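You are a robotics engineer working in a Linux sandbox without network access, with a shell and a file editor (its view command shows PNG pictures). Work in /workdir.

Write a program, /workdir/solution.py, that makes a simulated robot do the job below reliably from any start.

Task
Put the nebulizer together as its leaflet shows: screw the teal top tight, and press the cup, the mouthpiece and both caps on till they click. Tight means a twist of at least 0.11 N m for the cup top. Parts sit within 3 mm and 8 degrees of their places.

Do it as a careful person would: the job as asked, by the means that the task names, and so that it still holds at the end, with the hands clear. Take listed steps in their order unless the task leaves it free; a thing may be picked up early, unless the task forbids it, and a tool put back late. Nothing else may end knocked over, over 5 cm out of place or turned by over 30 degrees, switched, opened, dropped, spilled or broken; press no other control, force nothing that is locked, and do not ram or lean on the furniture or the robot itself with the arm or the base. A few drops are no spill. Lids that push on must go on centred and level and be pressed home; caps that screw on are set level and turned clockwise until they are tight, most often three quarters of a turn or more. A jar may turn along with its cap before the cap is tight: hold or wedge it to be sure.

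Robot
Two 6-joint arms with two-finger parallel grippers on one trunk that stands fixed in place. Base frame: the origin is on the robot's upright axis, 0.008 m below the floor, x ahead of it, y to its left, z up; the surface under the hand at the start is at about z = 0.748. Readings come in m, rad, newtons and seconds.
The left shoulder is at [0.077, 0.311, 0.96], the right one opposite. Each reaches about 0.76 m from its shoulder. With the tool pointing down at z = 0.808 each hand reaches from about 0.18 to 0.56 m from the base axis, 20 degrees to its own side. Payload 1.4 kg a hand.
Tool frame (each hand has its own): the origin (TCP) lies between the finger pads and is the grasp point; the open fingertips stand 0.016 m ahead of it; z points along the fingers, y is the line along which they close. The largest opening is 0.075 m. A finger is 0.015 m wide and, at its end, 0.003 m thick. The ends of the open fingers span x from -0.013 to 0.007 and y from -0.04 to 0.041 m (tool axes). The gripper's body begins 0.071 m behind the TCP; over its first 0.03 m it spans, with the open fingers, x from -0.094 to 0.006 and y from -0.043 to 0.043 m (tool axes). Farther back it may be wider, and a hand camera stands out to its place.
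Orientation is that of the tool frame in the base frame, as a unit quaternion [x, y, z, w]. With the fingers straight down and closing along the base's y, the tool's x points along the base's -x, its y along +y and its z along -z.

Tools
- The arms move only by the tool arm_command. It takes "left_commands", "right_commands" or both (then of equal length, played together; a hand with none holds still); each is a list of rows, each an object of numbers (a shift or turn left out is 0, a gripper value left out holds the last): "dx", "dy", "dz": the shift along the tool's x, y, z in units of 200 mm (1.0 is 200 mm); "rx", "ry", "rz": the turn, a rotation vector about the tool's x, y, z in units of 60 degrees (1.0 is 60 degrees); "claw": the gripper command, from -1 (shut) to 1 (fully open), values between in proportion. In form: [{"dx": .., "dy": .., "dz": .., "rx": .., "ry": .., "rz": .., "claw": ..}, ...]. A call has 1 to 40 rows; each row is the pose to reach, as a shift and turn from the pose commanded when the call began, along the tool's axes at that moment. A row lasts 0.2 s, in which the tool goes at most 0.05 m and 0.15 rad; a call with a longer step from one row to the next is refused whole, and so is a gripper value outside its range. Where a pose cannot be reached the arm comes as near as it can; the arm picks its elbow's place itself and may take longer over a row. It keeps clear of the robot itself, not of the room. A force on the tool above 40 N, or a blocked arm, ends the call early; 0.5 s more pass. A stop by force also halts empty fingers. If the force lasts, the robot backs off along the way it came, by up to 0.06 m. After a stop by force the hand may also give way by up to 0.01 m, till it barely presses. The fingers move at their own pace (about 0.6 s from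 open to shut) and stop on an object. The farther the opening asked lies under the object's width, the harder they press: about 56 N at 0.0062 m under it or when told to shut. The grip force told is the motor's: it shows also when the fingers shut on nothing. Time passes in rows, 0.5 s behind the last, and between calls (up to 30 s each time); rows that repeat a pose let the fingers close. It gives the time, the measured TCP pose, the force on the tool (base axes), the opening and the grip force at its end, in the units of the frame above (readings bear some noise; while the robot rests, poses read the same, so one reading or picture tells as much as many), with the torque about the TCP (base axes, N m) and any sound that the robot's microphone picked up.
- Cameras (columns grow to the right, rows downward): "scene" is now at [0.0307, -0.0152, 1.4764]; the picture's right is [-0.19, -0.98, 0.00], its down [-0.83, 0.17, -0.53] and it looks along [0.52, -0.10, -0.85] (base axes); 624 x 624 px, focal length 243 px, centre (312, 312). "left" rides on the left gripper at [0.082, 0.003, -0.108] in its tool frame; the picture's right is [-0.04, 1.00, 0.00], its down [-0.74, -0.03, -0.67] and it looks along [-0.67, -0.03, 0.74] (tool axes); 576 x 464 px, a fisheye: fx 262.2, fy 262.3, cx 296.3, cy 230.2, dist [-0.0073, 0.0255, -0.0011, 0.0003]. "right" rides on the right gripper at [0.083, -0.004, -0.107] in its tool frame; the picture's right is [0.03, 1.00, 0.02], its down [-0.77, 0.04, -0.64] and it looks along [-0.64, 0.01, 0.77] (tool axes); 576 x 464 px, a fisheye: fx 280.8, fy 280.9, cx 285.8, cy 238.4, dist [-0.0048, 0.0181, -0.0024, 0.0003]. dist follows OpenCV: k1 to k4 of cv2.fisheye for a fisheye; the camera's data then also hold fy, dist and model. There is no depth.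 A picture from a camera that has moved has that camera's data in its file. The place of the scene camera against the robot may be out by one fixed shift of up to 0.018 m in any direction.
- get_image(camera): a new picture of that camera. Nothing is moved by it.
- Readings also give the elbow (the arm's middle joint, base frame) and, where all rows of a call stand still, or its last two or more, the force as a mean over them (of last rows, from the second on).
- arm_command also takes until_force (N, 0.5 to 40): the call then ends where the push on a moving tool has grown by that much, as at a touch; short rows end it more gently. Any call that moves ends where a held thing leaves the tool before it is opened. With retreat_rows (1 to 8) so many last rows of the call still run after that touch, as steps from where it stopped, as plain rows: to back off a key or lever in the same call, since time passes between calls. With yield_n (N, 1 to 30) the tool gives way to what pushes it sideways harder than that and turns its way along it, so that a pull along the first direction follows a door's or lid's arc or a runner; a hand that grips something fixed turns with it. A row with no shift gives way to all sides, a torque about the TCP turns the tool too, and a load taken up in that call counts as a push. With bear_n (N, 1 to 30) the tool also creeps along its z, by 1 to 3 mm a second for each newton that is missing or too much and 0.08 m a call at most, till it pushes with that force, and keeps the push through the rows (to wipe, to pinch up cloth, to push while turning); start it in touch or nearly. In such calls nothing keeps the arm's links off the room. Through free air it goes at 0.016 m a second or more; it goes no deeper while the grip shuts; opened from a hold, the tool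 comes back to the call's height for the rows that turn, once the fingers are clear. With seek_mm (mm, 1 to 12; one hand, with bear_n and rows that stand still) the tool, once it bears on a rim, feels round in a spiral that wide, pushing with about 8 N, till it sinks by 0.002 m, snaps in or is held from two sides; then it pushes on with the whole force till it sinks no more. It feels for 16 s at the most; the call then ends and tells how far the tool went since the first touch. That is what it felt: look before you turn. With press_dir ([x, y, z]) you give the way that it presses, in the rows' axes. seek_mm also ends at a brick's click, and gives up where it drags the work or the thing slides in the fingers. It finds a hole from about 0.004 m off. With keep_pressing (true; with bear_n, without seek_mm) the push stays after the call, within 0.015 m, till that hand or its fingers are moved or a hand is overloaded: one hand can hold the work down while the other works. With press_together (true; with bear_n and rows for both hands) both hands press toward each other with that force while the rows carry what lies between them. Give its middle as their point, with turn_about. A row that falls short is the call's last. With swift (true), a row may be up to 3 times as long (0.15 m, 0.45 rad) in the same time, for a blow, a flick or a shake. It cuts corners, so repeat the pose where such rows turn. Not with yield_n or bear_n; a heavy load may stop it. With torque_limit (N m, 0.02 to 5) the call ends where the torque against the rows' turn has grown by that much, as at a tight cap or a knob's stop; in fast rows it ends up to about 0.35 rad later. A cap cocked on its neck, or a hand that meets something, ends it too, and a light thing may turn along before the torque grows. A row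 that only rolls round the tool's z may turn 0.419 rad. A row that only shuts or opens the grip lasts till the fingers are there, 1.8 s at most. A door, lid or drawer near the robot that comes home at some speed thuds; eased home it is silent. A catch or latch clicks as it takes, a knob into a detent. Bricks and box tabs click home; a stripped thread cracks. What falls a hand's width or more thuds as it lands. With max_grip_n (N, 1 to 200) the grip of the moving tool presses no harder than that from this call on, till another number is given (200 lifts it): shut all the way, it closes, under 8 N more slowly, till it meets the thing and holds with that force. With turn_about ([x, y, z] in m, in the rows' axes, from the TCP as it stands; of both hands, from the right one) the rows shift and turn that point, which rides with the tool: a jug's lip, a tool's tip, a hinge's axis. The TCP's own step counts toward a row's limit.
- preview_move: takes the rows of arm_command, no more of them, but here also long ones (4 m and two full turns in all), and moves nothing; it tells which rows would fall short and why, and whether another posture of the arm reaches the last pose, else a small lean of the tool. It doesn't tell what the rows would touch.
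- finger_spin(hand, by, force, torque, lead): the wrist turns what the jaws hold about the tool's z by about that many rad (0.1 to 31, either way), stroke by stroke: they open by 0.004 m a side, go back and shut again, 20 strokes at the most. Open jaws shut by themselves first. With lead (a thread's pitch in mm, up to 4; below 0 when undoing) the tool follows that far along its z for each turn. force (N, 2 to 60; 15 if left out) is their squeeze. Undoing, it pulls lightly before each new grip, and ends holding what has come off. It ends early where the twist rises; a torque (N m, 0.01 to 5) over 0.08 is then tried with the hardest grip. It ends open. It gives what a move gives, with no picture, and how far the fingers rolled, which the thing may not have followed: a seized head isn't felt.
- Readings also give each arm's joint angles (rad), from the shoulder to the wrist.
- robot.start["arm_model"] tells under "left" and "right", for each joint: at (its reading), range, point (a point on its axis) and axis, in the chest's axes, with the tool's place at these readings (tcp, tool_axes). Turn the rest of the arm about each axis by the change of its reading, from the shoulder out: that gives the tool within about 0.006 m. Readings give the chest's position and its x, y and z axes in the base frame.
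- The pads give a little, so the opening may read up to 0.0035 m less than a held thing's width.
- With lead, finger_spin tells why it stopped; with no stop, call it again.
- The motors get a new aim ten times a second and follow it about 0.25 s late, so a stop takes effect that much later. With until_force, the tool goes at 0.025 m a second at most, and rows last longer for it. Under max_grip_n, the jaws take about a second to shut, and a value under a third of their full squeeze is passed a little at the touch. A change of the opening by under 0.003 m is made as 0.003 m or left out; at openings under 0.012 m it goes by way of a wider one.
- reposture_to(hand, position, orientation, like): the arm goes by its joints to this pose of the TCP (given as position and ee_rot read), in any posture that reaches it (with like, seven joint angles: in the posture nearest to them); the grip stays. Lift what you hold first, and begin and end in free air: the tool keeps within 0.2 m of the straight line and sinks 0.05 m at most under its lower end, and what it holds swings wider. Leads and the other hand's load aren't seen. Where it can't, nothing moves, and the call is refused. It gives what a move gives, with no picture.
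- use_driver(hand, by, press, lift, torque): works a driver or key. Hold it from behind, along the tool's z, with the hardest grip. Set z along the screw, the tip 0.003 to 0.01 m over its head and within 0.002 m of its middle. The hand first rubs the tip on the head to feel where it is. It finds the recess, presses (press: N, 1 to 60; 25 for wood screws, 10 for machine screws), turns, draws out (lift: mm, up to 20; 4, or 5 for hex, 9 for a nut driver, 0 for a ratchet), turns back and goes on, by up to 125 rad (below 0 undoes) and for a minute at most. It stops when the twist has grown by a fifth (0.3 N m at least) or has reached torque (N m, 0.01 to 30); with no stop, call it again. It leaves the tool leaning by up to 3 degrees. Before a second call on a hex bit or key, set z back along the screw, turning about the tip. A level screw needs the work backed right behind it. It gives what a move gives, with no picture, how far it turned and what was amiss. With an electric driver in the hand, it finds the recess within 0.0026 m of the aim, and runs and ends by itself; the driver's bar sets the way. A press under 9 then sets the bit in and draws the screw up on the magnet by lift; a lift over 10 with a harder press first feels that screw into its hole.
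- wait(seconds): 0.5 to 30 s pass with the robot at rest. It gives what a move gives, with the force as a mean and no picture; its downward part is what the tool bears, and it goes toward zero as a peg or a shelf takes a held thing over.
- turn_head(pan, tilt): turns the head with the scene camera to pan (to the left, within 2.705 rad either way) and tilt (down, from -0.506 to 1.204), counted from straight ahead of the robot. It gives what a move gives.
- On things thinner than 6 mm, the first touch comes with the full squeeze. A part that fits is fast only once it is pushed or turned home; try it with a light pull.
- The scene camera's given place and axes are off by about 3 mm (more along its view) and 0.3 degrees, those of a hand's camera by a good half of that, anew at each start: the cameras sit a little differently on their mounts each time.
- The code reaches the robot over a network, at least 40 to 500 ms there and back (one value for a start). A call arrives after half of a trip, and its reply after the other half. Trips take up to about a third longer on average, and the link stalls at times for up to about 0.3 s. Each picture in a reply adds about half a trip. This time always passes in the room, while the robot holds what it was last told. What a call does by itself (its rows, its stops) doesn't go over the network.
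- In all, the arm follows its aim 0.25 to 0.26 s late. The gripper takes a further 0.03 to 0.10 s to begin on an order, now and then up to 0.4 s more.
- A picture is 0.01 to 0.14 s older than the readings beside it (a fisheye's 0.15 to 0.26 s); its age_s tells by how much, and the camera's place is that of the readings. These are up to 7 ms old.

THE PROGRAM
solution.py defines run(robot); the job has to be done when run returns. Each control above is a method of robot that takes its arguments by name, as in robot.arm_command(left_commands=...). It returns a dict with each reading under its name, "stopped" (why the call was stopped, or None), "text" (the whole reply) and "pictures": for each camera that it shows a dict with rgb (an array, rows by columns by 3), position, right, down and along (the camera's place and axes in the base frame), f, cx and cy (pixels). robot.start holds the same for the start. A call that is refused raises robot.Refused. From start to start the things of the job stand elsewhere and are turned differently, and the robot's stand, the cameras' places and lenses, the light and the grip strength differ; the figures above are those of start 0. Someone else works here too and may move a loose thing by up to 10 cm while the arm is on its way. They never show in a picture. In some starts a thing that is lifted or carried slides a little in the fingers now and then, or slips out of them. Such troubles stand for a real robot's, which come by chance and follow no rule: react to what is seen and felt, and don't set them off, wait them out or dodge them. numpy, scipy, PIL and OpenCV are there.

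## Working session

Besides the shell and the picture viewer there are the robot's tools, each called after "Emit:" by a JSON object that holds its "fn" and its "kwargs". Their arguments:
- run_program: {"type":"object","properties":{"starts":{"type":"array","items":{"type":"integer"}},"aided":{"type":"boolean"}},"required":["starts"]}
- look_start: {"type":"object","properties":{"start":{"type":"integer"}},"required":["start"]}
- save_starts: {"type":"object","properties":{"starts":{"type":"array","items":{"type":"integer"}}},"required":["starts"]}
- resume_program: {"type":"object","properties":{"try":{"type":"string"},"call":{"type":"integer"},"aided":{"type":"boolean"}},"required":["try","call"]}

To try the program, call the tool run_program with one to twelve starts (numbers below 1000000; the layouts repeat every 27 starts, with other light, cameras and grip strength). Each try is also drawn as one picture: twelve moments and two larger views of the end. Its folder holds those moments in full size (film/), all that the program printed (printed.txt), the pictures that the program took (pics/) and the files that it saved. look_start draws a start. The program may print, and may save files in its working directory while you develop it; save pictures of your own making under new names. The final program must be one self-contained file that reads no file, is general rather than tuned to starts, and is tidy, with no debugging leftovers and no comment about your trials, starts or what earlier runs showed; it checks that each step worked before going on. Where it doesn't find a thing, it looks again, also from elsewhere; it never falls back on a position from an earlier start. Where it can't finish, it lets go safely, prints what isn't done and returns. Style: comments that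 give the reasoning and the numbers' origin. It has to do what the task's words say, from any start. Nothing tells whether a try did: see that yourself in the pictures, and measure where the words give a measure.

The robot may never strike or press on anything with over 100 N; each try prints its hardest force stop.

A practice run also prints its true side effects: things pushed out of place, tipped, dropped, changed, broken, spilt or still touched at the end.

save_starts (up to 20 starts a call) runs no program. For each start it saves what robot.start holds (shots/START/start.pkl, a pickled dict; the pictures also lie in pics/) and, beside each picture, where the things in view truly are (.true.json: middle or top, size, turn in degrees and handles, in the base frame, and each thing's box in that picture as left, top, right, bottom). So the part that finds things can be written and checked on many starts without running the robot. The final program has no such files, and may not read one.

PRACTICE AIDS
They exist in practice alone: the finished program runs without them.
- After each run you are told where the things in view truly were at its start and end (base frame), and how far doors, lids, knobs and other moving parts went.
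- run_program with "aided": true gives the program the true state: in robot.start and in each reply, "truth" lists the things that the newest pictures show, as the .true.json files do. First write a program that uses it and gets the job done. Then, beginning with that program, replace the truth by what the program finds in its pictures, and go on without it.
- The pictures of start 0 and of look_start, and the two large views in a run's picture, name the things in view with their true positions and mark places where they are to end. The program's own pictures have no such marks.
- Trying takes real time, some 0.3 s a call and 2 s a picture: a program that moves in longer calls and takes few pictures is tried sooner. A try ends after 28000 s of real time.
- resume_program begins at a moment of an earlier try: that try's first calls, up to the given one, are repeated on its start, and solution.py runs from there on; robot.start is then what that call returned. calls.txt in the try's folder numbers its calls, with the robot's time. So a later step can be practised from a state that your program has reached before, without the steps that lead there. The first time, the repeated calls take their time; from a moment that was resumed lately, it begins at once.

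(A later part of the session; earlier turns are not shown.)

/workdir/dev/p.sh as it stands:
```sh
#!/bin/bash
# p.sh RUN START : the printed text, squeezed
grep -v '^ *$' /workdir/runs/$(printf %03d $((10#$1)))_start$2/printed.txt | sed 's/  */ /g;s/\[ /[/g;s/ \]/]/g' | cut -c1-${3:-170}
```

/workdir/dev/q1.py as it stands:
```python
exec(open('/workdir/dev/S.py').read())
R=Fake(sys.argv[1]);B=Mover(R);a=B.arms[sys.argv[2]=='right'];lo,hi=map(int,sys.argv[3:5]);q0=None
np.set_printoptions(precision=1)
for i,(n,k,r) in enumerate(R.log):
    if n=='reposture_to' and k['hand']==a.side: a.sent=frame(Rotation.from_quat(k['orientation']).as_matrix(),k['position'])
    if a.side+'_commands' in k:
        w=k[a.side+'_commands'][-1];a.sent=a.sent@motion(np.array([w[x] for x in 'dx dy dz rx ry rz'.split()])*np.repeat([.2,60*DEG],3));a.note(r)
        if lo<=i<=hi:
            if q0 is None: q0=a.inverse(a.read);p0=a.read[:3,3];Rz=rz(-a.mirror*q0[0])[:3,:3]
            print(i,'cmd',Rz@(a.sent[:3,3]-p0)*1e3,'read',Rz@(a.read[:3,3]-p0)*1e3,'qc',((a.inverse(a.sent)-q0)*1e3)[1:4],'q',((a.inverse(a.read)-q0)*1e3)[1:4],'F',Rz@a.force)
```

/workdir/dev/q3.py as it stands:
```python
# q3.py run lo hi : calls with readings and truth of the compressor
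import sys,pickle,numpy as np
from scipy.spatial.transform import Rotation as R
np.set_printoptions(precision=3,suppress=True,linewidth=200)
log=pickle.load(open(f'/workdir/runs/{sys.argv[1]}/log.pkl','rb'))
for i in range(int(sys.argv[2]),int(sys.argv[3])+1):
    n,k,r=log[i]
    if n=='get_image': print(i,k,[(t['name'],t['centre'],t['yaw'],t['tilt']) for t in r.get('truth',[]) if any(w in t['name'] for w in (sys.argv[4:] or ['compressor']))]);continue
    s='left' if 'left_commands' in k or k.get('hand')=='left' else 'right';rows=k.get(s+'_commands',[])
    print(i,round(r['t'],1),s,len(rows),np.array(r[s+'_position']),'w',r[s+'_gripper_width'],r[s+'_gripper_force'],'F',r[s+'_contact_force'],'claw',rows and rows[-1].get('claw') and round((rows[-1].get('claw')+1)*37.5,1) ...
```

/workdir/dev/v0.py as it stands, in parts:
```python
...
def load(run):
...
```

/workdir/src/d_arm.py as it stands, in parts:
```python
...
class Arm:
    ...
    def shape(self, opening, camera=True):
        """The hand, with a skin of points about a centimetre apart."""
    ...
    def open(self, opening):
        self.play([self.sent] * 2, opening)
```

View /tmp/a.png

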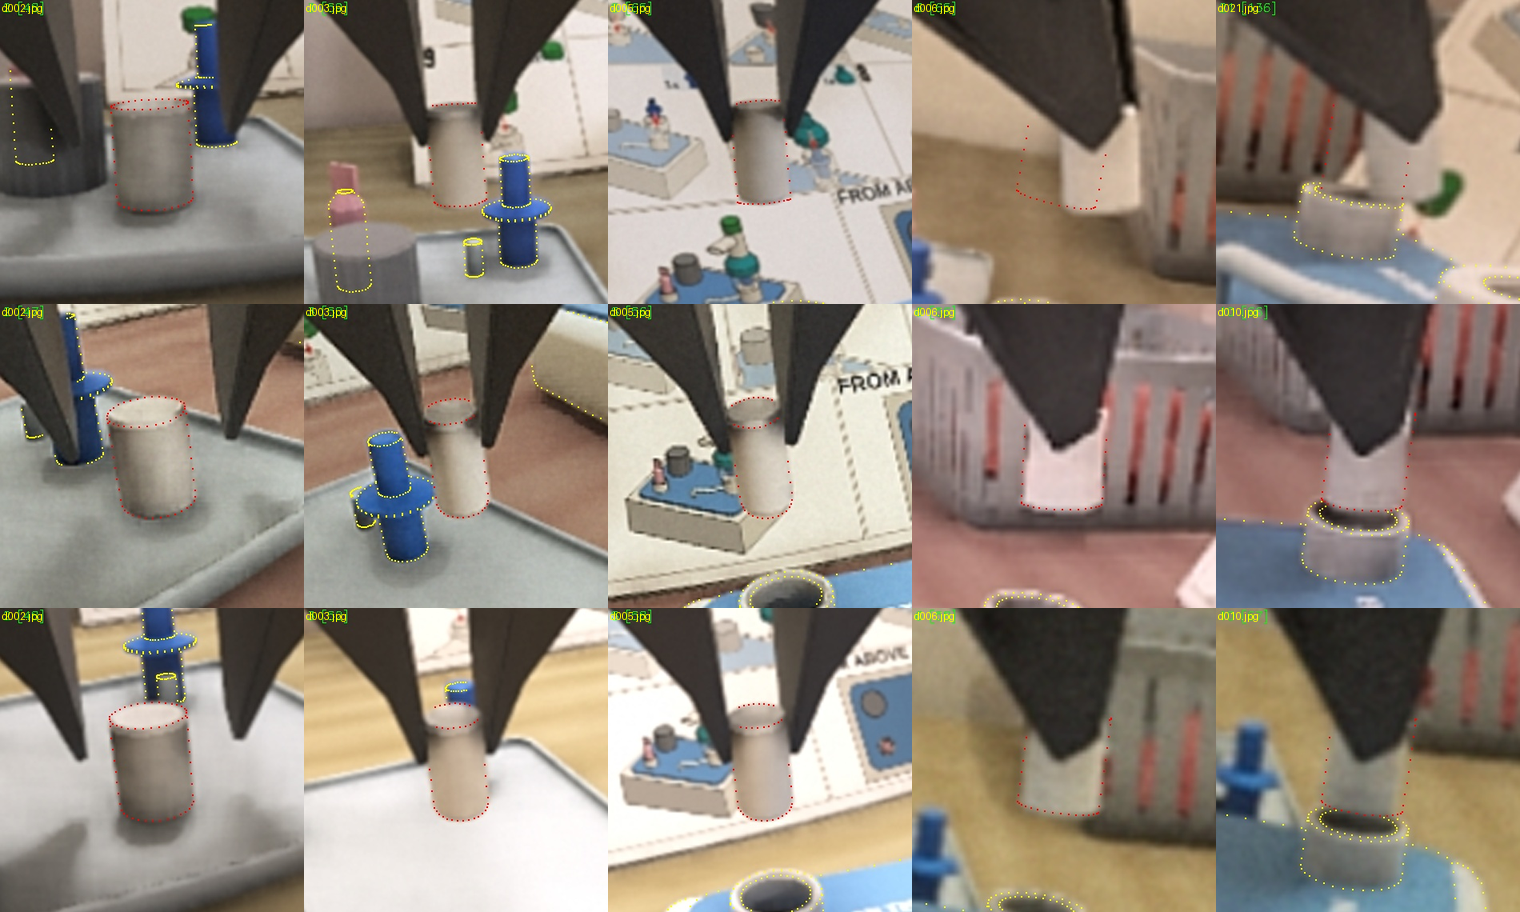

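```bash
cd /workdir/dev; ./p.sh 18 58 170 | sed -n '/^\[42[0-9]\] stroke/,/^\[431\] TROUBLE/p;/== mouthpiece/,/== valve/p' | grep -v ' find ' | sed -E 's/\] \[[^]]*\] \[[^]]*\] \[/] [/' ; ./p.sh 18 54 170 | sed -n '/== mist/,/TROUBLE/p' | sed -E 's/\] \[[^]]*\] \[[^]]*\] \[/] [/'| tail -6
```

```text
[424] stroke 50.1 -99.73 False T [0.03, -0.02, 0.08] F [-1.8 -2.2 -0.4] w 19.2
[425] opened [-1.03 -0.84 -1.32 0.01 0.17 0.02]
[426] swung [-1.5 -0.31 -4.95 1.17 0.04 0.41]
[427] ms [0.47 0.73] [-2.3 1.7 0.4] [-0.1 0.2 -0.1 -0.1 0.1 0.] E -0.4 0.4 111.1 t2 y120 T -0.2 0.4 111.3 t0 y-56
 !431 None ["right hand out of reach, approached as far as the arm can: row 1 (row 1: the arm can't take that pose from this posture; short by 0.005 m and 0.017 rad)"]
cup top: the right hand was stopped: out of reach
[431] TROUBLE settle
[476] == mouthpiece ('right', 42, 39, 5.1)
[478] ms [0.28 0.] [0.7 3. 0.9] [-0.7 0.6 -0.1 0.7 0.1 1.3] E 202.2 -2.5 3.6 t2 y-70 T 201.5 -1.5 3.9 t2 y-70
[486] ms [0.16 0.] [-0. 0.3 -0.2] [-0.5 -0.6 -0.5 -1.1 0.8 2.2] E 202.8 -3.1 3.1 t3 y-68 T 201.5 -1.5 3.9 t2 y-70
[495] grip 25.5 27.08 55.4
[497] ms [0.27 0.] [0.3 0.7 0.6] [0.4 0. 0.4 0.6 0.4 1.3] E 203.1 -4.4 49.4 t3 y-67 T 203.4 -4.7 49.4 t2 y-69
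[500] ms [0.26 0.] [0.1 0.2 0.4] [0.3 0. -0.1 -0.1 -0.1 -0.1] E 203.5 -3.9 48.9 t3 y-67 T 203.4 -4.7 49.4 t2 y-69
[503] ms [0.24 0.28 0.78] [0.4 -0. -0.3 -0.3 -1.9 -1.] E 1.5 -18.3 167.4 t1 y-2 T 1.2 -19.3 167.3 t2 y-2
[506] ms [0.24 0.3 0.78] [-0.4 0.1 -0. -0.7 -0.3 1.3] E -0.0 -19.0 166.1 t1 y-0 T -0.9 -20.3 166.3 t1 y-2
[510] ms [0.25 0.34 0.78] [0.3 0.1 -0.2 0.1 -0.1 0.1] E -1.9 -21.6 157.7 t1 y1 T -3.1 -22.3 157.0 t1 y-1
[523] lowered 13 rubs 3 stalled 10.5 [1.69 0.7 -15.44] T -1.0 -22.4 152.8 t5 y-1
[526] ms [0.22 0.3 0.78] [-0.1 -0.1 -0.6 0.5 -3.5 -1.8] E -1.1 -20.5 162.9 t5 y-1 T -1.0 -21.3 163.2 t6 y-1
mouthpiece: the mouthpiece has not gone into its place
[526] TROUBLE bring
[533] ms [0.27 0.7] [-0.1 -2.2 -0.4] [-0. 0. 0.3 0.1 0.1 0.7] E -1.6 -18.7 219.9 t5 y-0 T -2.0 -20.3 219.0 t6 y-1
[536] ms [0.25 0.3 0.8] [-0.1 -0. 0. -0. -0. -0.2] E -2.6 -20.7 183.2 t1 y0 T -3.1 -22.3 182.8 t2 y0
[540] ms [0.26 0.25 0.81] [-0.1 0. -0.1 -0.1 0.3 0.2] E -1.1 -20.8 164.3 t1 y-0 T -1.0 -21.3 164.2 t1 y-1
[547] ms [0.27 0.29 0.8] [-0. -0. -0. 0. -0.2 -0.1] E -0.7 -19.9 158.5 t1 y-0 T -0.9 -20.3 158.0 t1 y-1
[558] lowered 11 rubs 0 stalled 9.46 [-0.14 0.1 -9.43] T -0.9 -20.3 148.7 t1 y-1
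[561] ms [0.29 0.34 0.81] [0.2 0. -0.1 0.1 -0.1 -0.1] E -1.0 -19.2 154.6 t0 y-0 T -0.9 -20.3 153.9 t1 y-1
mouthpiece: the mouthpiece has not gone into its place
[561] TROUBLE bring
[568] ms [0.28 0.72] [2.3 -2.8 -0.8] [0.4 0. -0.2 0.1 -0.3 -0.] E 0.2 -19.5 210.3 t1 y-0 T 0.1 -21.4 209.7 t2 y-1
[571] ms [0.25 0.26 0.79] [-0.5 -0. 0.3 -0.2 0.5 0.3] E -0.1 -20.8 170.4 t2 y-0 T 0.1 -21.4 169.4 t1 y0
[575] ms [0.27 0.26 0.8] [-0.1 0. -0. 0. 0. 0.] E -1.4 -19.7 164.4 t2 y0 T -2.0 -21.3 164.2 t1 y0
[583] ms [0.25 0.34 0.8] [0.2 0. -0.1 -0.1 -0.3 -0.1] E -1.0 -20.4 157.7 t1 y0 T -1.0 -21.3 157.0 t2 y0
[593] lowered 10 rubs 0 stalled 10.53 [-0.51 -0.21 -8.53] T -1.0 -21.3 147.7 t3 y0
[596] ms [0.27 0.3 0.79] [-0. -0. 0.1 -0. 0.3 0.2] E 0.1 -21.5 152.1 t1 y0 T 0.0 -22.4 151.8 t2 y0
mouthpiece: the mouthpiece has not gone into its place
[596] TROUBLE bring
mouthpiece: the mouthpiece cannot be put down
[600] TROUBLE bring
[606] ms [0.26 0.72] [0.7 -1.8 -1.3] [1.5 0.1 -0. 0. 2.9 3.1] E 0.4 -17.2 212.8 t1 y3 T -0.9 -19.3 210.7 t3 y0
[609] ms [0.26 0.24 0.79] [-1.6 -0. -0.1 -0.5 -3.2 -4.1] E 2.3 -20.2 165.3 t2 y-4 T 2.1 -21.4 165.2 t3 y-3
[614] ms [0.27 0.28 0.81] [-0. 0. -0.1 0.4 0.1 0.6] E -2.7 -22.2 165.5 t1 y-0 T -3.1 -23.3 165.2 t2 y0
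[619] ms [0.25 0.34 0.8] [0. -0. 0.1 0.1 0. 0.2] E -0.2 -20.6 156.9 t1 y-0 T -1.0 -21.3 157.0 t2 y-1
[630] lowered 11 rubs 0 stalled 9.53 [-0.49 -0.38 -8.71] T -1.0 -21.3 147.7 t2 y-1
[633] ms [0.28 0.33 0.8] [-0. 0. -0. -0.1 0.1 0.1] E 0.3 -21.1 149.0 t1 y-0 T 0.1 -21.4 148.7 t2 y-1
[634] p 5 [-2.7 2.85 -5.45] [2.2 1.5 2.7]
[635] p 10 [-2.4 2.95 -12.25] [2.2 1.3 8.]
[636] p 15 [-4.3 3.15 -15.95] [-0.8 -0.6 10.]
 !637 None ['heard: snap']
[637] p 20 [-4.9 3.15 -21.55] [1.5 0.8 16.6]
[642] ms [0.27 0.39 0.81] [0. -0.4 -0.3 0.4 -0. -0.8] E -0.1 -20.6 138.2 t0 y-1 T -1.0 -21.3 138.4 t1 y-1
[642] == valve cap ('right', 42, 17, 5.4)
[288] ms [0.26 0.28 0.74] [-0.3 -0.1 -1.5 0.1 -1.1 0.] E -0.7 2.0 114.1 t1 y105 T -1.9 1.5 114.8 t1 y-164
[294] ms [0.23 0.26 0.73] [0.1 0. 0.1 0.1 -0.2 0.] E 0.0 0.7 109.0 t1 y105 T -0.1 -0.1 109.5 t1 y-165
[307] lowered 13 rubs 3 stalled 10.63 [0.08 0.77 -10.73] T 0.2 -1.1 98.9 t1 y-165
[310] ms [0.26 0.21 0.73] [-0.9 -0.1 0.5 0.2 -4. 0.] E 0.2 -0.5 99.2 t5 y105 T -0.8 -1.5 98.9 t1 y-165
mist baffle: the mist baffle has not gone into its place
[310] TROUBLE bring
```

```bash
cd /workdir/dev; for s in 54 55 56 57 58 59 60 61 62 63 64 66; do ./p.sh 18 $s 170 | awk -v s=$s '/ == /{n=$3" "$4} / ms /{m=$0; sub(/.* E /,"E ",m)} /lowered/{c++; if($5>0){x=$0; sub(/lowered [0-9]+ /,"",x); print s,n,"|",m,"|",x}} END{}'; done; cat ../runs/018_*/printed.txt | grep -c lowered; python q1.py 018_start54 left 294 308 | cut -c1-130
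```

```text
54 mist baffle | E 0.0 0.7 109.0 t1 y105 T -0.1 -0.1 109.5 t1 y-165 | [307] rubs 3 stalled 10.63 [0.08 0.77 -10.73] T 0.2 -1.1 98.9 t1 y-165
54 mist baffle | E -1.0 -0.1 109.4 t2 y105 T -1.1 -0.5 108.4 t2 y-165 | [345] rubs 2 stalled 2.83 [0.02 0.54 -0.24] T -1.1 -0.5 87.2 t2 y-165
55 air filter | E 3.1 0.1 82.1 t2 y89 T 6.3 10.1 82.5 t15 y68 | [97] rubs 3 stalled 8.61 [0.77 -0.91 -12.04] T 2.4 8.5 75.2 t15 y68
55 air filter | E -0.5 -1.1 80.1 t0 y90 T 2.4 8.5 80.4 t13 y68 | [133] rubs 3 stalled 8.11 [-0.8 0.61 -12.76] T 3.9 10.3 75.2 t13 y68
55 medicine cup | E -1.1 0.9 84.8 t2 y120 T -0.7 0.7 85.6 t1 y-75 | [379] rubs 3 stalled 10.22 [-0.32 -0.09 -11.13] T -0.7 0.7 78.2 t2 y-75
58 mouthpiece ('right', | E -1.9 -21.6 157.7 t1 y1 T -3.1 -22.3 157.0 t1 y-1 | [523] rubs 3 stalled 10.5 [1.69 0.7 -15.44] T -1.0 -22.4 152.8 t5 y-1
59 air filter | E -0.4 0.7 78.1 t1 y106 T -0.5 -0.5 77.3 t2 y33 | [79] rubs 3 stalled 10.59 [-0.5 0.72 -12.29] T 0.5 -0.5 73.2 t3 y33
60 mist baffle | E 0.1 -0.3 105.1 t1 y45 T 0.1 -1.5 104.7 t3 y-35 | [287] rubs 1 stalled 4.52 [-0.2 0.46 0.39] T 0.1 -0.4 87.1 t2 y-35
66 air filter | E -2.0 1.1 80.2 t1 y90 T -1.3 -0.8 79.5 t6 y-5 | [85] rubs 2 stalled 4.4 [-0.55 -1.11 -0.77] T -0.3 -1.6 61.9 t6 y-5
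108
295 cmd [ 1.9 -1.1  4.2] read [0. 0. 0.] qc [-6.4  1.6 -9.1] q [0. 0. 0.] F [ 1.7 -0.2  0. ]
296 cmd [ 1.5 -1.4  2.2] read [0.6 0.1 0.1] qc [ -5.5   7.1 -14. ] q [-1.5  4.9 -8.4] F [5.  0.  0.4]
297 cmd [ 0.6 -1.8  0.2] read [-0.3 -0.6 -3. ] qc [ -5.2  12.7 -16.5] q [ -0.9  15.  -16.4] F [ 2.6  0.6 -0.4]
298 cmd [ 0.3 -1.8 -1.8] read [-2.1 -0.6 -7.5] qc [ -3.9  18.  -22. ] q [ -0.4  29.7 -26.5] F [-2.3  0.3  0. ]
299 cmd [ 1.3 -1.7 -3.8] read [-2.  -0.9 -7.4] qc [ -0.8  22.5 -33.1] q [ -0.2  28.9 -25.8] F [-0.8  0.5 -1.2]
300 cmd [ 2.1 -1.5 -5.8] read [-1.6 -0.8 -7.3] qc [  2.5  26.9 -44.1] q [ -0.5  30.4 -29.6] F [-1.4  0.1  0. ]
301 cmd [ 2.7 -1.4 -7.8] read [ 0.8 -0.6 -5.5] qc [  5.2  31.4 -53.5] q [  0.7  26.3 -36.7] F [2.  0.6 1.1]
302 cmd [ 1.1 -1.4 -7.8] read [-0.3 -1.1 -7.8] qc [  2.8  32.2 -45.9] q [ -0.1  35.5 -42.5] F [0.7 0.1 0.5]
303 cmd [ 0.7 -1.1 -9.8] read [-0.4 -1.  -8.1] qc [  4.3  37.2 -51. ] q [ -0.1  36.8 -43.8] F [-1.8  0.4 -0.3]
304 cmd [  0.4  -0.9 -11.8] read [-0.3 -1.5 -8.1] qc [  5.8  42.  -56.2] q [  0.2  36.2 -43.4] F [0.2 0.7 0.5]
305 cmd [ -0.1  -0.2 -11.8] read [ 0.1  1.3 -8.9] qc [  5.3  42.3 -54.3] q [ -1.5  46.7 -59.3] F [-0.8 -0.  -0.7]
306 cmd [ -1.2  -2.1 -11.7] read [-1.1 -1.7 -9.3] qc [  3.   42.9 -48. ] q [ -0.8  42.6 -47.6] F [ 1.1 -0.3  0.4]
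307 cmd [ -1.1  -1.5 -15.7] read [ -0.5  -1.5 -10.2] qc [  7.4  52.  -62. ] q [ -0.1  46.8 -56. ] F [5.2 0.3 1.2]
308 cmd [-1.1 -1.5 -5.1] read [-1.5 -0.9 -9.7] qc [ -3.   27.  -26.5] q [ -0.2  42.1 -45.3] F [ 0.6  0.  -1.6]
```

```bash
cd /workdir/dev; cat > q5.py <<'E'
# per lowering: (drop mm / Fz) for each step
import sys,pickle,glob,re,numpy as np
free=[];rowsout=[]
for d in sorted(glob.glob('/workdir/runs/%03d_start*'%int(sys.argv[1]))):
    log=pickle.load(open(d+'/log.pkl','rb'));name=''
    for l in open(d+'/printed.txt'):
        if ' == ' in l: name=l.split('== ')[1][:6]
        m=re.match(r'\[(\d+)\] lowered \d+ rubs (\d+) stalled (\S+)',l)
        if not m: continue
        i=j=int(m[1])
        while log[j-1][0]=='arm_command': j-=1
        s='left' if 'left_commands' in log[i][1] else 'right'
        z=np.array([log[k][2][s+'_position'][2] for k in range(j-1,i+1) if s+'_position' in log[k][2]])*1e3;F=np.array([log[k][2][s+'_contact_force'][2] for k in range(j,i+1)])[-len(z)+1:]
        dz=-np.diff(z);ok=dz[1:]>1.5;free+=list(F[:-1][ok])
        if float(m[3])>8: rowsout.append(f"{d[-2:]} {name} r{m[2]} "+' '.join('%.0f/%.0f'%p for p in zip(dz,F))[-95:])
print(np.percentile(free,[1,10,50,90,97,99,100]),len(free));print('\n'.join(rowsout))
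E
python q5.py 18
```

```text
[-0.9    0.1    0.85   1.6    2.1    3.518  5.2  ] 442
54 mist b r3 -0/0 3/-0 4/0 -0/-1 -0/0 -2/1 2/0 0/-0 -0/0 1/-1 0/0 1/1
54 mouthp r0 -0/0 3/0 2/-0 2/2 1/2 1/6 1/4
55 air fi r3 2/1 3/1 0/2 -0/3 0/4 -0/3 -0/3 -0/2 -0/2 -0/2 -0/1 0/1 -0/1 -0/2 -0/0 0/1 -0/1 0/3 0/2 -1/2 1/3
55 air fi r3 5/1 -2/2 2/2 -0/1 -0/2 0/5 -0/5 -0/2 0/2 0/2 -0/1
55 medici r0 1/-0 1/0 1/0 0/-0 2/1 1/2 2/1 2/1 2/1 2/-0 2/1 3/1 2/1 2/1 2/1 0/3 0/4 0/6 0/7 0/9
55 medici r3 3/1 1/2 -0/0 -0/-0 1/1 0/-0 1/1 1/2 0/4 -0/5 0/6 0/8 -0/6
55 mouthp r0 1/1 2/1 2/0 1/2 2/1 3/1 0/2 1/3 1/4
55 valve  r0 1/0 2/1 3/1 0/3 -0/4 1/6 -0/4
56 cup to r0 -0/-0 1/1 2/1 2/1 2/2 1/0 3/1 2/1 2/1 3/2 1/1 3/2 1/2 2/0 2/1 1/4 -0/4 -0/5 0/5 0/7
57 medici r0 0/0 -0/0 4/1 1/-1 -1/-0 1/-1 0/0 0/0 2/1 4/2 4/1 3/3 0/6 -0/3 0/5 0/7 0/7
57 mist b r0 4/0 1/2 1/2 1/2 2/1 3/1 2/2 3/2 1/1 2/-0 1/1 3/2 2/2 2/2 3/1 0/2 0/2 0/3 -0/2 0/2
57 mouthp r0 -1/1 7/-0 1/0 2/1 1/-0 0/3 1/4
58 mouthp r3 2/2 -0/-2 -1/-2 1/1 0/2 0/-1 -0/0 0/1 -0/2 0/0 -1/1 0/-1
58 mouthp r0 -0/-1 -4/-2 1/1 0/1 6/0 0/1 -0/1 1/1 1/3 0/4
58 mouthp r0 -2/0 4/1 1/0 3/1 0/1 2/2 1/4 0/4 0/5
58 mouthp r0 -0/0 0/-1 -4/-0 -0/1 4/1 3/1 0/2 0/2 1/4 0/4
58 valve  r0 5/1 0/0 -1/2 4/1 4/1 2/3 1/2 -0/-1 -0/0 0/1
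59 air fi r3 0/-0 -0/-0 -0/0 1/-0 2/0 -0/0 0/0 2/-1 -0/-0 0/-0 1/-1 -2/0
59 mouthp r0 1/-0 0/1 2/0 2/1 1/1 0/0 0/1 1/2 1/2
59 mouthp r0 1/1 3/1 2/1 1/1 1/3 3/4 2/6 0/7 1/6
59 valve  r0 -0/1 4/1 1/0 5/0 2/0 1/3 1/1 0/2 -0/3
60 mouthp r0 -0/-1 2/1 2/0 0/1 -1/-0 0/-0 -0/-0 2/0 1/1 0/1 1/0 0/2
60 valve  r0 1/0 3/3 -0/1 -0/2 0/1 0/2 0/1
61 medici r0 2/1 2/0 2/0 3/0 2/1 4/1 2/2 0/6 -0/7 0/6 -0/7
61 mouthp r0 4/0 -2/0 0/1 2/1 -0/0 -0/1 3/0 1/1 1/2 1/2
61 mouthp r0 -1/1 3/1 2/1 1/1 1/0 2/1 1/4 2/4
61 valve  r0 0/1 3/1 1/1 4/1 3/2 0/5 0/4 0/6 -0/6
62 medici r0 0/-0 2/2 2/0 2/1 4/0 5/2 2/2 0/4 -0/4 0/6 0/7 -0/8
62 mouthp r0 2/0 2/0 1/1 2/0 0/1 2/4 1/4 2/4 2/8 0/7
62 valve  r0 -0/0 1/1 3/0 1/1 3/1 2/2 0/5 0/4 0/4 -0/6
63 medici r0 4/2 0/1 2/1 1/2 1/2 5/0 4/1 1/3 0/2 0/4 0/4
63 mouthp r0 2/-0 3/1 -0/1 1/0 2/0 0/3 1/4 1/4 1/1
64 medici r0 2/0 1/-1 2/1 0/1 2/2 3/0 4/1 2/3 0/5 0/6 0/6 -0/6
64 mouthp r0 2/2 -0/1 3/0 1/0 1/1 1/5 4/5 0/4 0/5
64 valve  r0 4/-1 -0/2 2/1 3/1 4/1 1/3 0/2 -0/2 0/4 0/4
66 mouthp r0 1/1 3/0 1/1 3/1 0/2 1/3 1/2
66 mouthp r0 -0/-0 0/-1 -2/0 1/0 -0/0 2/-1 -0/-1 -1/1 2/-0 2/0 1/-0 2/2 1/2 0/3 0/5
66 valve  r0 -0/1 4/2 -0/0 2/1 1/1 4/4 0/3 0/4 -0/6 0/6
```

```bash
cd /workdir/dev; f(){ sed -E 's/\] \[[^]]*\] \[[^]]*\] \[/] [/' | grep -v ' find '; }; ./p.sh 18 55 | sed -n '/== valve/,+5p' |f;  python q3.py 018_start55 651 660 'cup tray' | cut -c1-120;  ./p.sh 18 61 | sed -n '/== valve/,+5p'|f; python q3.py 018_start61 507 519 'cup tray'| cut -c1-120;  ./p.sh 18 59 | sed -n '/^\[47[0-9]\] == mouth/,+4p'|f; python q3.py 018_start59 478 489 'cup tray' mouth| cut -c1-160
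```

```text
[644] == valve cap ('right', 28, 14, 5.4)
[647] ms [0.52 0.77] [0.2 1. 0.2] [-2.3 -1.7 -0.1 -0.1 -0.5 0.1] E 96.5 10.7 3.4 t1 y112 T 96.4 10.4 4.6 t0 y-176
[653] ms [0.21 0.69] [0.2 -0.1 0.3] [-0.4 0.3 0.1 -0.2 -0.6 -0.3] E 96.3 10.2 3.6 t1 y112 T 96.4 10.4 4.6 t0 y-176
[657] grip 26.7 27.57 54.1
[659] ms [0.21 0.76] [0.6 0. 0.3] [2.7 -0.2 4.2 -0.1 -0.9 0.] E 100.7 2.8 42.8 t1 y112 T 100.9 7.6 40.4 t6 y172
[662] ms [0.23 0.76] [0. -0. -0.1] [0.1 -0.1 -0. -0. -0.2 0.] E 100.7 2.9 42.8 t1 y112 T 100.9 7.6 40.4 t5 y172
651 1025.8 right 1 [ 0.509 -0.214  0.771] w 0.0434 0.1 F [0.7, 0.4, 0.9] claw None  
652 1026.7 right 1 [ 0.509 -0.215  0.77 ] w 0.0434 0.0 F [-0.7, 0.8, 1.1] claw None  
653 {'camera': 'right'} [('nebulizer cup tray', [0.465, -0.26, 0.755], -120.0, 0)]
654 1027.9 right 1 [ 0.507 -0.215  0.769] w 0.0434 0.0 F [-1.1, 0.5, 0.4] claw None  
655 1028.7 right 1 [ 0.507 -0.215  0.768] w 0.0434 0.0 F [-2.1, 0.1, 2.0] claw None  
656 1029.7 right 1 [ 0.509 -0.213  0.769] w 0.0434 0.0 F [-0.9, 0.5, 0.2] claw None  
657 1031.7 right 5 [ 0.513 -0.212  0.772] w 0.0267 54.1 F [0.0, -0.3, 1.2] claw 0.0 {'max_grip_n': 200.0} 
658 1033.4 right 5 [ 0.502 -0.215  0.806] w 0.0267 54.0 F [0.1, -0.3, -0.7] claw None  
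659 {'camera': 'right'} [('nebulizer cup tray', [0.503, -0.275, 0.755], -98.0, 0)]
660 1038.9 left 20 [ 0.492 -0.019  0.993] w 0.0747 0.1 F [-2.1, 0.8, -0.2] claw 75.0  
[500] == valve cap ('right', 35, 14, 5.3)
[503] ms [0.38 0.74] [0.3 0.4 0.8] [-1.7 0. 0.1 0.4 -0.8 0.1] E 115.6 29.5 3.2 t1 y81 T 115.1 28.3 3.2 t0 y-147
[509] ms [0.28 0.64] [-0.5 -0.2 0.1] [-0.5 -0.1 0.4 0.5 -0.9 0.] E 115.6 29.0 3.6 t2 y81 T 115.1 28.3 3.2 t0 y-147
[511] grip 29.7 28.54 53.9
[513] ms [0.16 0.73] [2.3 0.5 1.6] [1.5 -0.7 0.2 -1.2 -1.4 0.] E 117.0 17.1 29.2 t1 y82 T 115.7 17.9 29.6 t4 y-157
[514] ms [0.2 0.75] [-0.6 -0. -1.1] [1.3 -0.1 -0.6 -0.6 -0.5 0.] E 117.1 18.4 30.0 t2 y82 T 115.7 17.9 29.6 t4 y-157
507 701.0 right 1 [ 0.557 -0.16   0.771] w 0.0445 0.0 F [0.6, -0.5, 1.0] claw None  
508 701.9 right 1 [ 0.557 -0.16   0.768] w 0.0445 0.1 F [-0.7, 1.1, -0.1] claw None  
509 {'camera': 'right'} [('nebulizer cup tray', [0.515, -0.229, 0.76], -84.0, 0)]
510 702.9 right 1 [ 0.557 -0.16   0.767] w 0.0445 0.0 F [1.6, -0.3, 0.5] claw None  
511 709.3 right 5 [ 0.557 -0.16   0.768] w 0.0297 53.9 F [-0.5, 0.1, 1.8] claw 0.0 {'max_grip_n': 200.0} 
512 710.8 right 5 [ 0.545 -0.163  0.796] w 0.0291 53.4 F [0.8, 0.2, -3.6] claw None  
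513 {'camera': 'right'} [('nebulizer cup tray', [0.523, -0.24, 0.774], -72.0, 7)]
514 {'camera': 'right'} [('nebulizer cup tray', [0.523, -0.239, 0.773], -72.0, 8)]
515 715.5 left 16 [0.463 0.073 1.043] w 0.0745 0.1 F [-1.5, 1.2, -1.3] claw 75.0  
516 {'camera': 'left'} [('nebulizer cup tray', [0.523, -0.239, 0.773], -72.0, 7)]
517 {'camera': 'right'} [('nebulizer cup tray', [0.523, -0.239, 0.773], -72.0, 7)]
518 719.6 right 15 [ 0.51  -0.054  0.978] w 0.0269 54.1 F [-3.0, -1.6, -0.3] claw None  
519 {'camera': 'right'} [('nebulizer cup tray', [0.525, -0.225, 0.76], -69.0, 0)]
478 767.5 right 1 [ 0.602 -0.217  0.765] w 0.0432 0.0 F [-0.1, 0.2, 4.7] claw None  
479 {'camera': 'right'} [('mouthpiece', [0.582, -0.208, 0.749], -176.0, 90), ('nebulizer cup tray', [0.556, -0.213, 0.742], -76.0, 0)]
480 768.8 right 1 [ 0.602 -0.217  0.765] w 0.0432 0.0 F [1.6, -0.7, 6.5] claw None  
481 769.7 right 1 [ 0.602 -0.215  0.765] w 0.0432 0.2 F [0.8, -1.2, 5.2] claw None  
482 770.6 right 1 [ 0.602 -0.216  0.765] w 0.0432 0.1 F [0.4, 0.1, 5.6] claw None  
483 771.5 right 1 [ 0.602 -0.217  0.764] w 0.0432 0.2 F [-5.9, -1.6, 5.4] claw None  
484 772.4 right 1 [ 0.602 -0.214  0.765] w 0.0432 0.0 F [-4.9, -2.0, 4.9] claw None  
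485 773.3 right 1 [ 0.602 -0.215  0.765] w 0.0432 0.1 F [0.0, -0.6, 5.2] claw None  
486 774.2 right 1 [ 0.602 -0.215  0.765] w 0.0432 0.1 F [0.4, -0.4, 5.3] claw None  
487 776.2 right 5 [ 0.588 -0.216  0.783] w 0.0432 0.0 F [-3.7, -1.1, -0.2] claw None  
488 783.2 right 31 [ 0.441 -0.066  0.95 ] w 0.0751 0.0 F [1.0, 0.7, 0.5] claw 75.0  
489 {'camera': 'right'} [('mouthpiece', [0.575, -0.208, 0.749], -177.0, 90), ('nebulizer cup tray', [0.548, -0.213, 0.742], -77.0, 0)]
```

```bash
cd /workdir/runs; python ../dev/mont.py /tmp/a.png 3 1.6 150,130,440,400 018_start61/pics/509_right.png 018_start61/pics/513_right.png 018_start55/pics/653_right.png 018_start55/pics/659_right.png 018_start59/pics/479_right.png 018_start57/pics/569_right.png; cat ../dev/mont.py
```

```text
import sys
from PIL import Image, ImageDraw
# usage: mont.py out cols scale crop(l,t,r,b|-) files...   (hand pictures are turned upright)
out,cols,sc,crop=sys.argv[1],int(sys.argv[2]),float(sys.argv[3]),sys.argv[4]
ims=[]
for f in sys.argv[5:]:
    a=Image.open(f).convert('RGB')
    if crop!='-': a=a.crop(tuple(map(int,crop.split(','))))
    if 'left' in f or 'right' in f: a=a.rotate(180)
    a=a.resize((int(a.width*sc),int(a.height*sc)),Image.LANCZOS)
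    ImageDraw.Draw(a).text((2,2),f.split('/')[-1],fill=(255,255,0)); ims.append(a)
w=max(a.width for a in ims);h=max(a.height for a in ims)
im=Image.new('RGB',(w*cols,h*((len(ims)+cols-1)//cols)))
for i,a in enumerate(ims): im.paste(a,(i%cols*w,i//cols*h))
im.save(out)Traceback (most recent call last):
  File "/workdir/runs/../dev/mont.py", line 7, in <module>
    a=Image.open(f).convert('RGB')
      ~~~~~~~~~~^^^
    fp = builtins.open(filename, "rb")
FileNotFoundError: [Errno 2] No such file or directory: '018_start61/pics/509_right.png'
```

View /tmp/a.png

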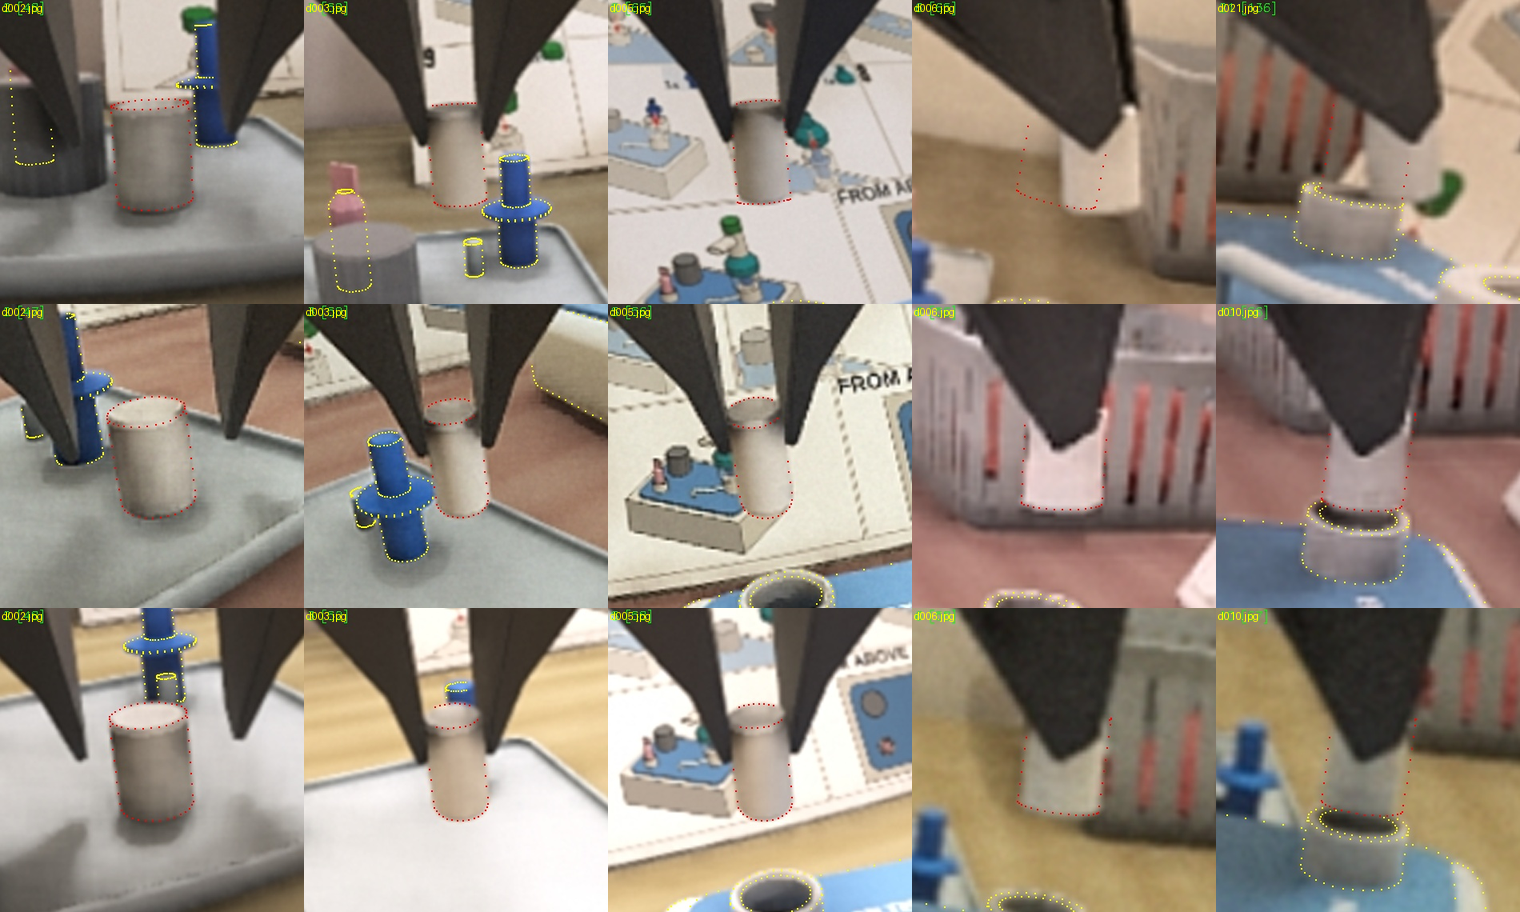

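```bash
cd /workdir/dev; cat > lp.py <<'E'
# lp.py cols scale crop run:start:call ... -> /tmp/a.png
import sys,pickle,cv2,numpy as np,os
if os.path.exists('/tmp/a.png'): os.remove('/tmp/a.png')
cols,sc,crop=int(sys.argv[1]),float(sys.argv[2]),sys.argv[3];ims=[];key=None
for a in sys.argv[4:]:
    r,s,c=a.split(':')
    if key!=(r,s): key=(r,s);log=pickle.load(open('/workdir/runs/%03d_start%s/log.pkl'%(int(r),s),'rb'))
    for c in c.split(','):
        (n,p),=log[int(c)][2]['pictures'].items();im=p['rgb'][...,::-1]
        if crop!='-': l,t,rr,b=map(int,crop.split(','));im=im[t:b,l:rr]
        if n!='scene': im=im[::-1,::-1]
        im=cv2.resize(im,None,fx=sc,fy=sc,interpolation=cv2.INTER_CUBIC);cv2.putText(im,f'{s}:{c} {n}',(3,14),0,.5,(0,255,255),1);ims.append(im)
h=max(i.shape[0] for i in ims);w=max(i.shape[1] for i in ims);out=np.zeros((h*-(-len(ims)//cols),w*cols,3),np.uint8)
for k,i in enumerate(ims): out[k//cols*h:k//cols*h+i.shape[0],k%cols*w:k%cols*w+i.shape[1]]=i
cv2.imwrite('/tmp/a.png',out)
E
python lp.py 3 1.7 170,110,410,300 18:61:509,513 18:55:653,659 18:59:479 18:57:569
```

```text
(no output)
```

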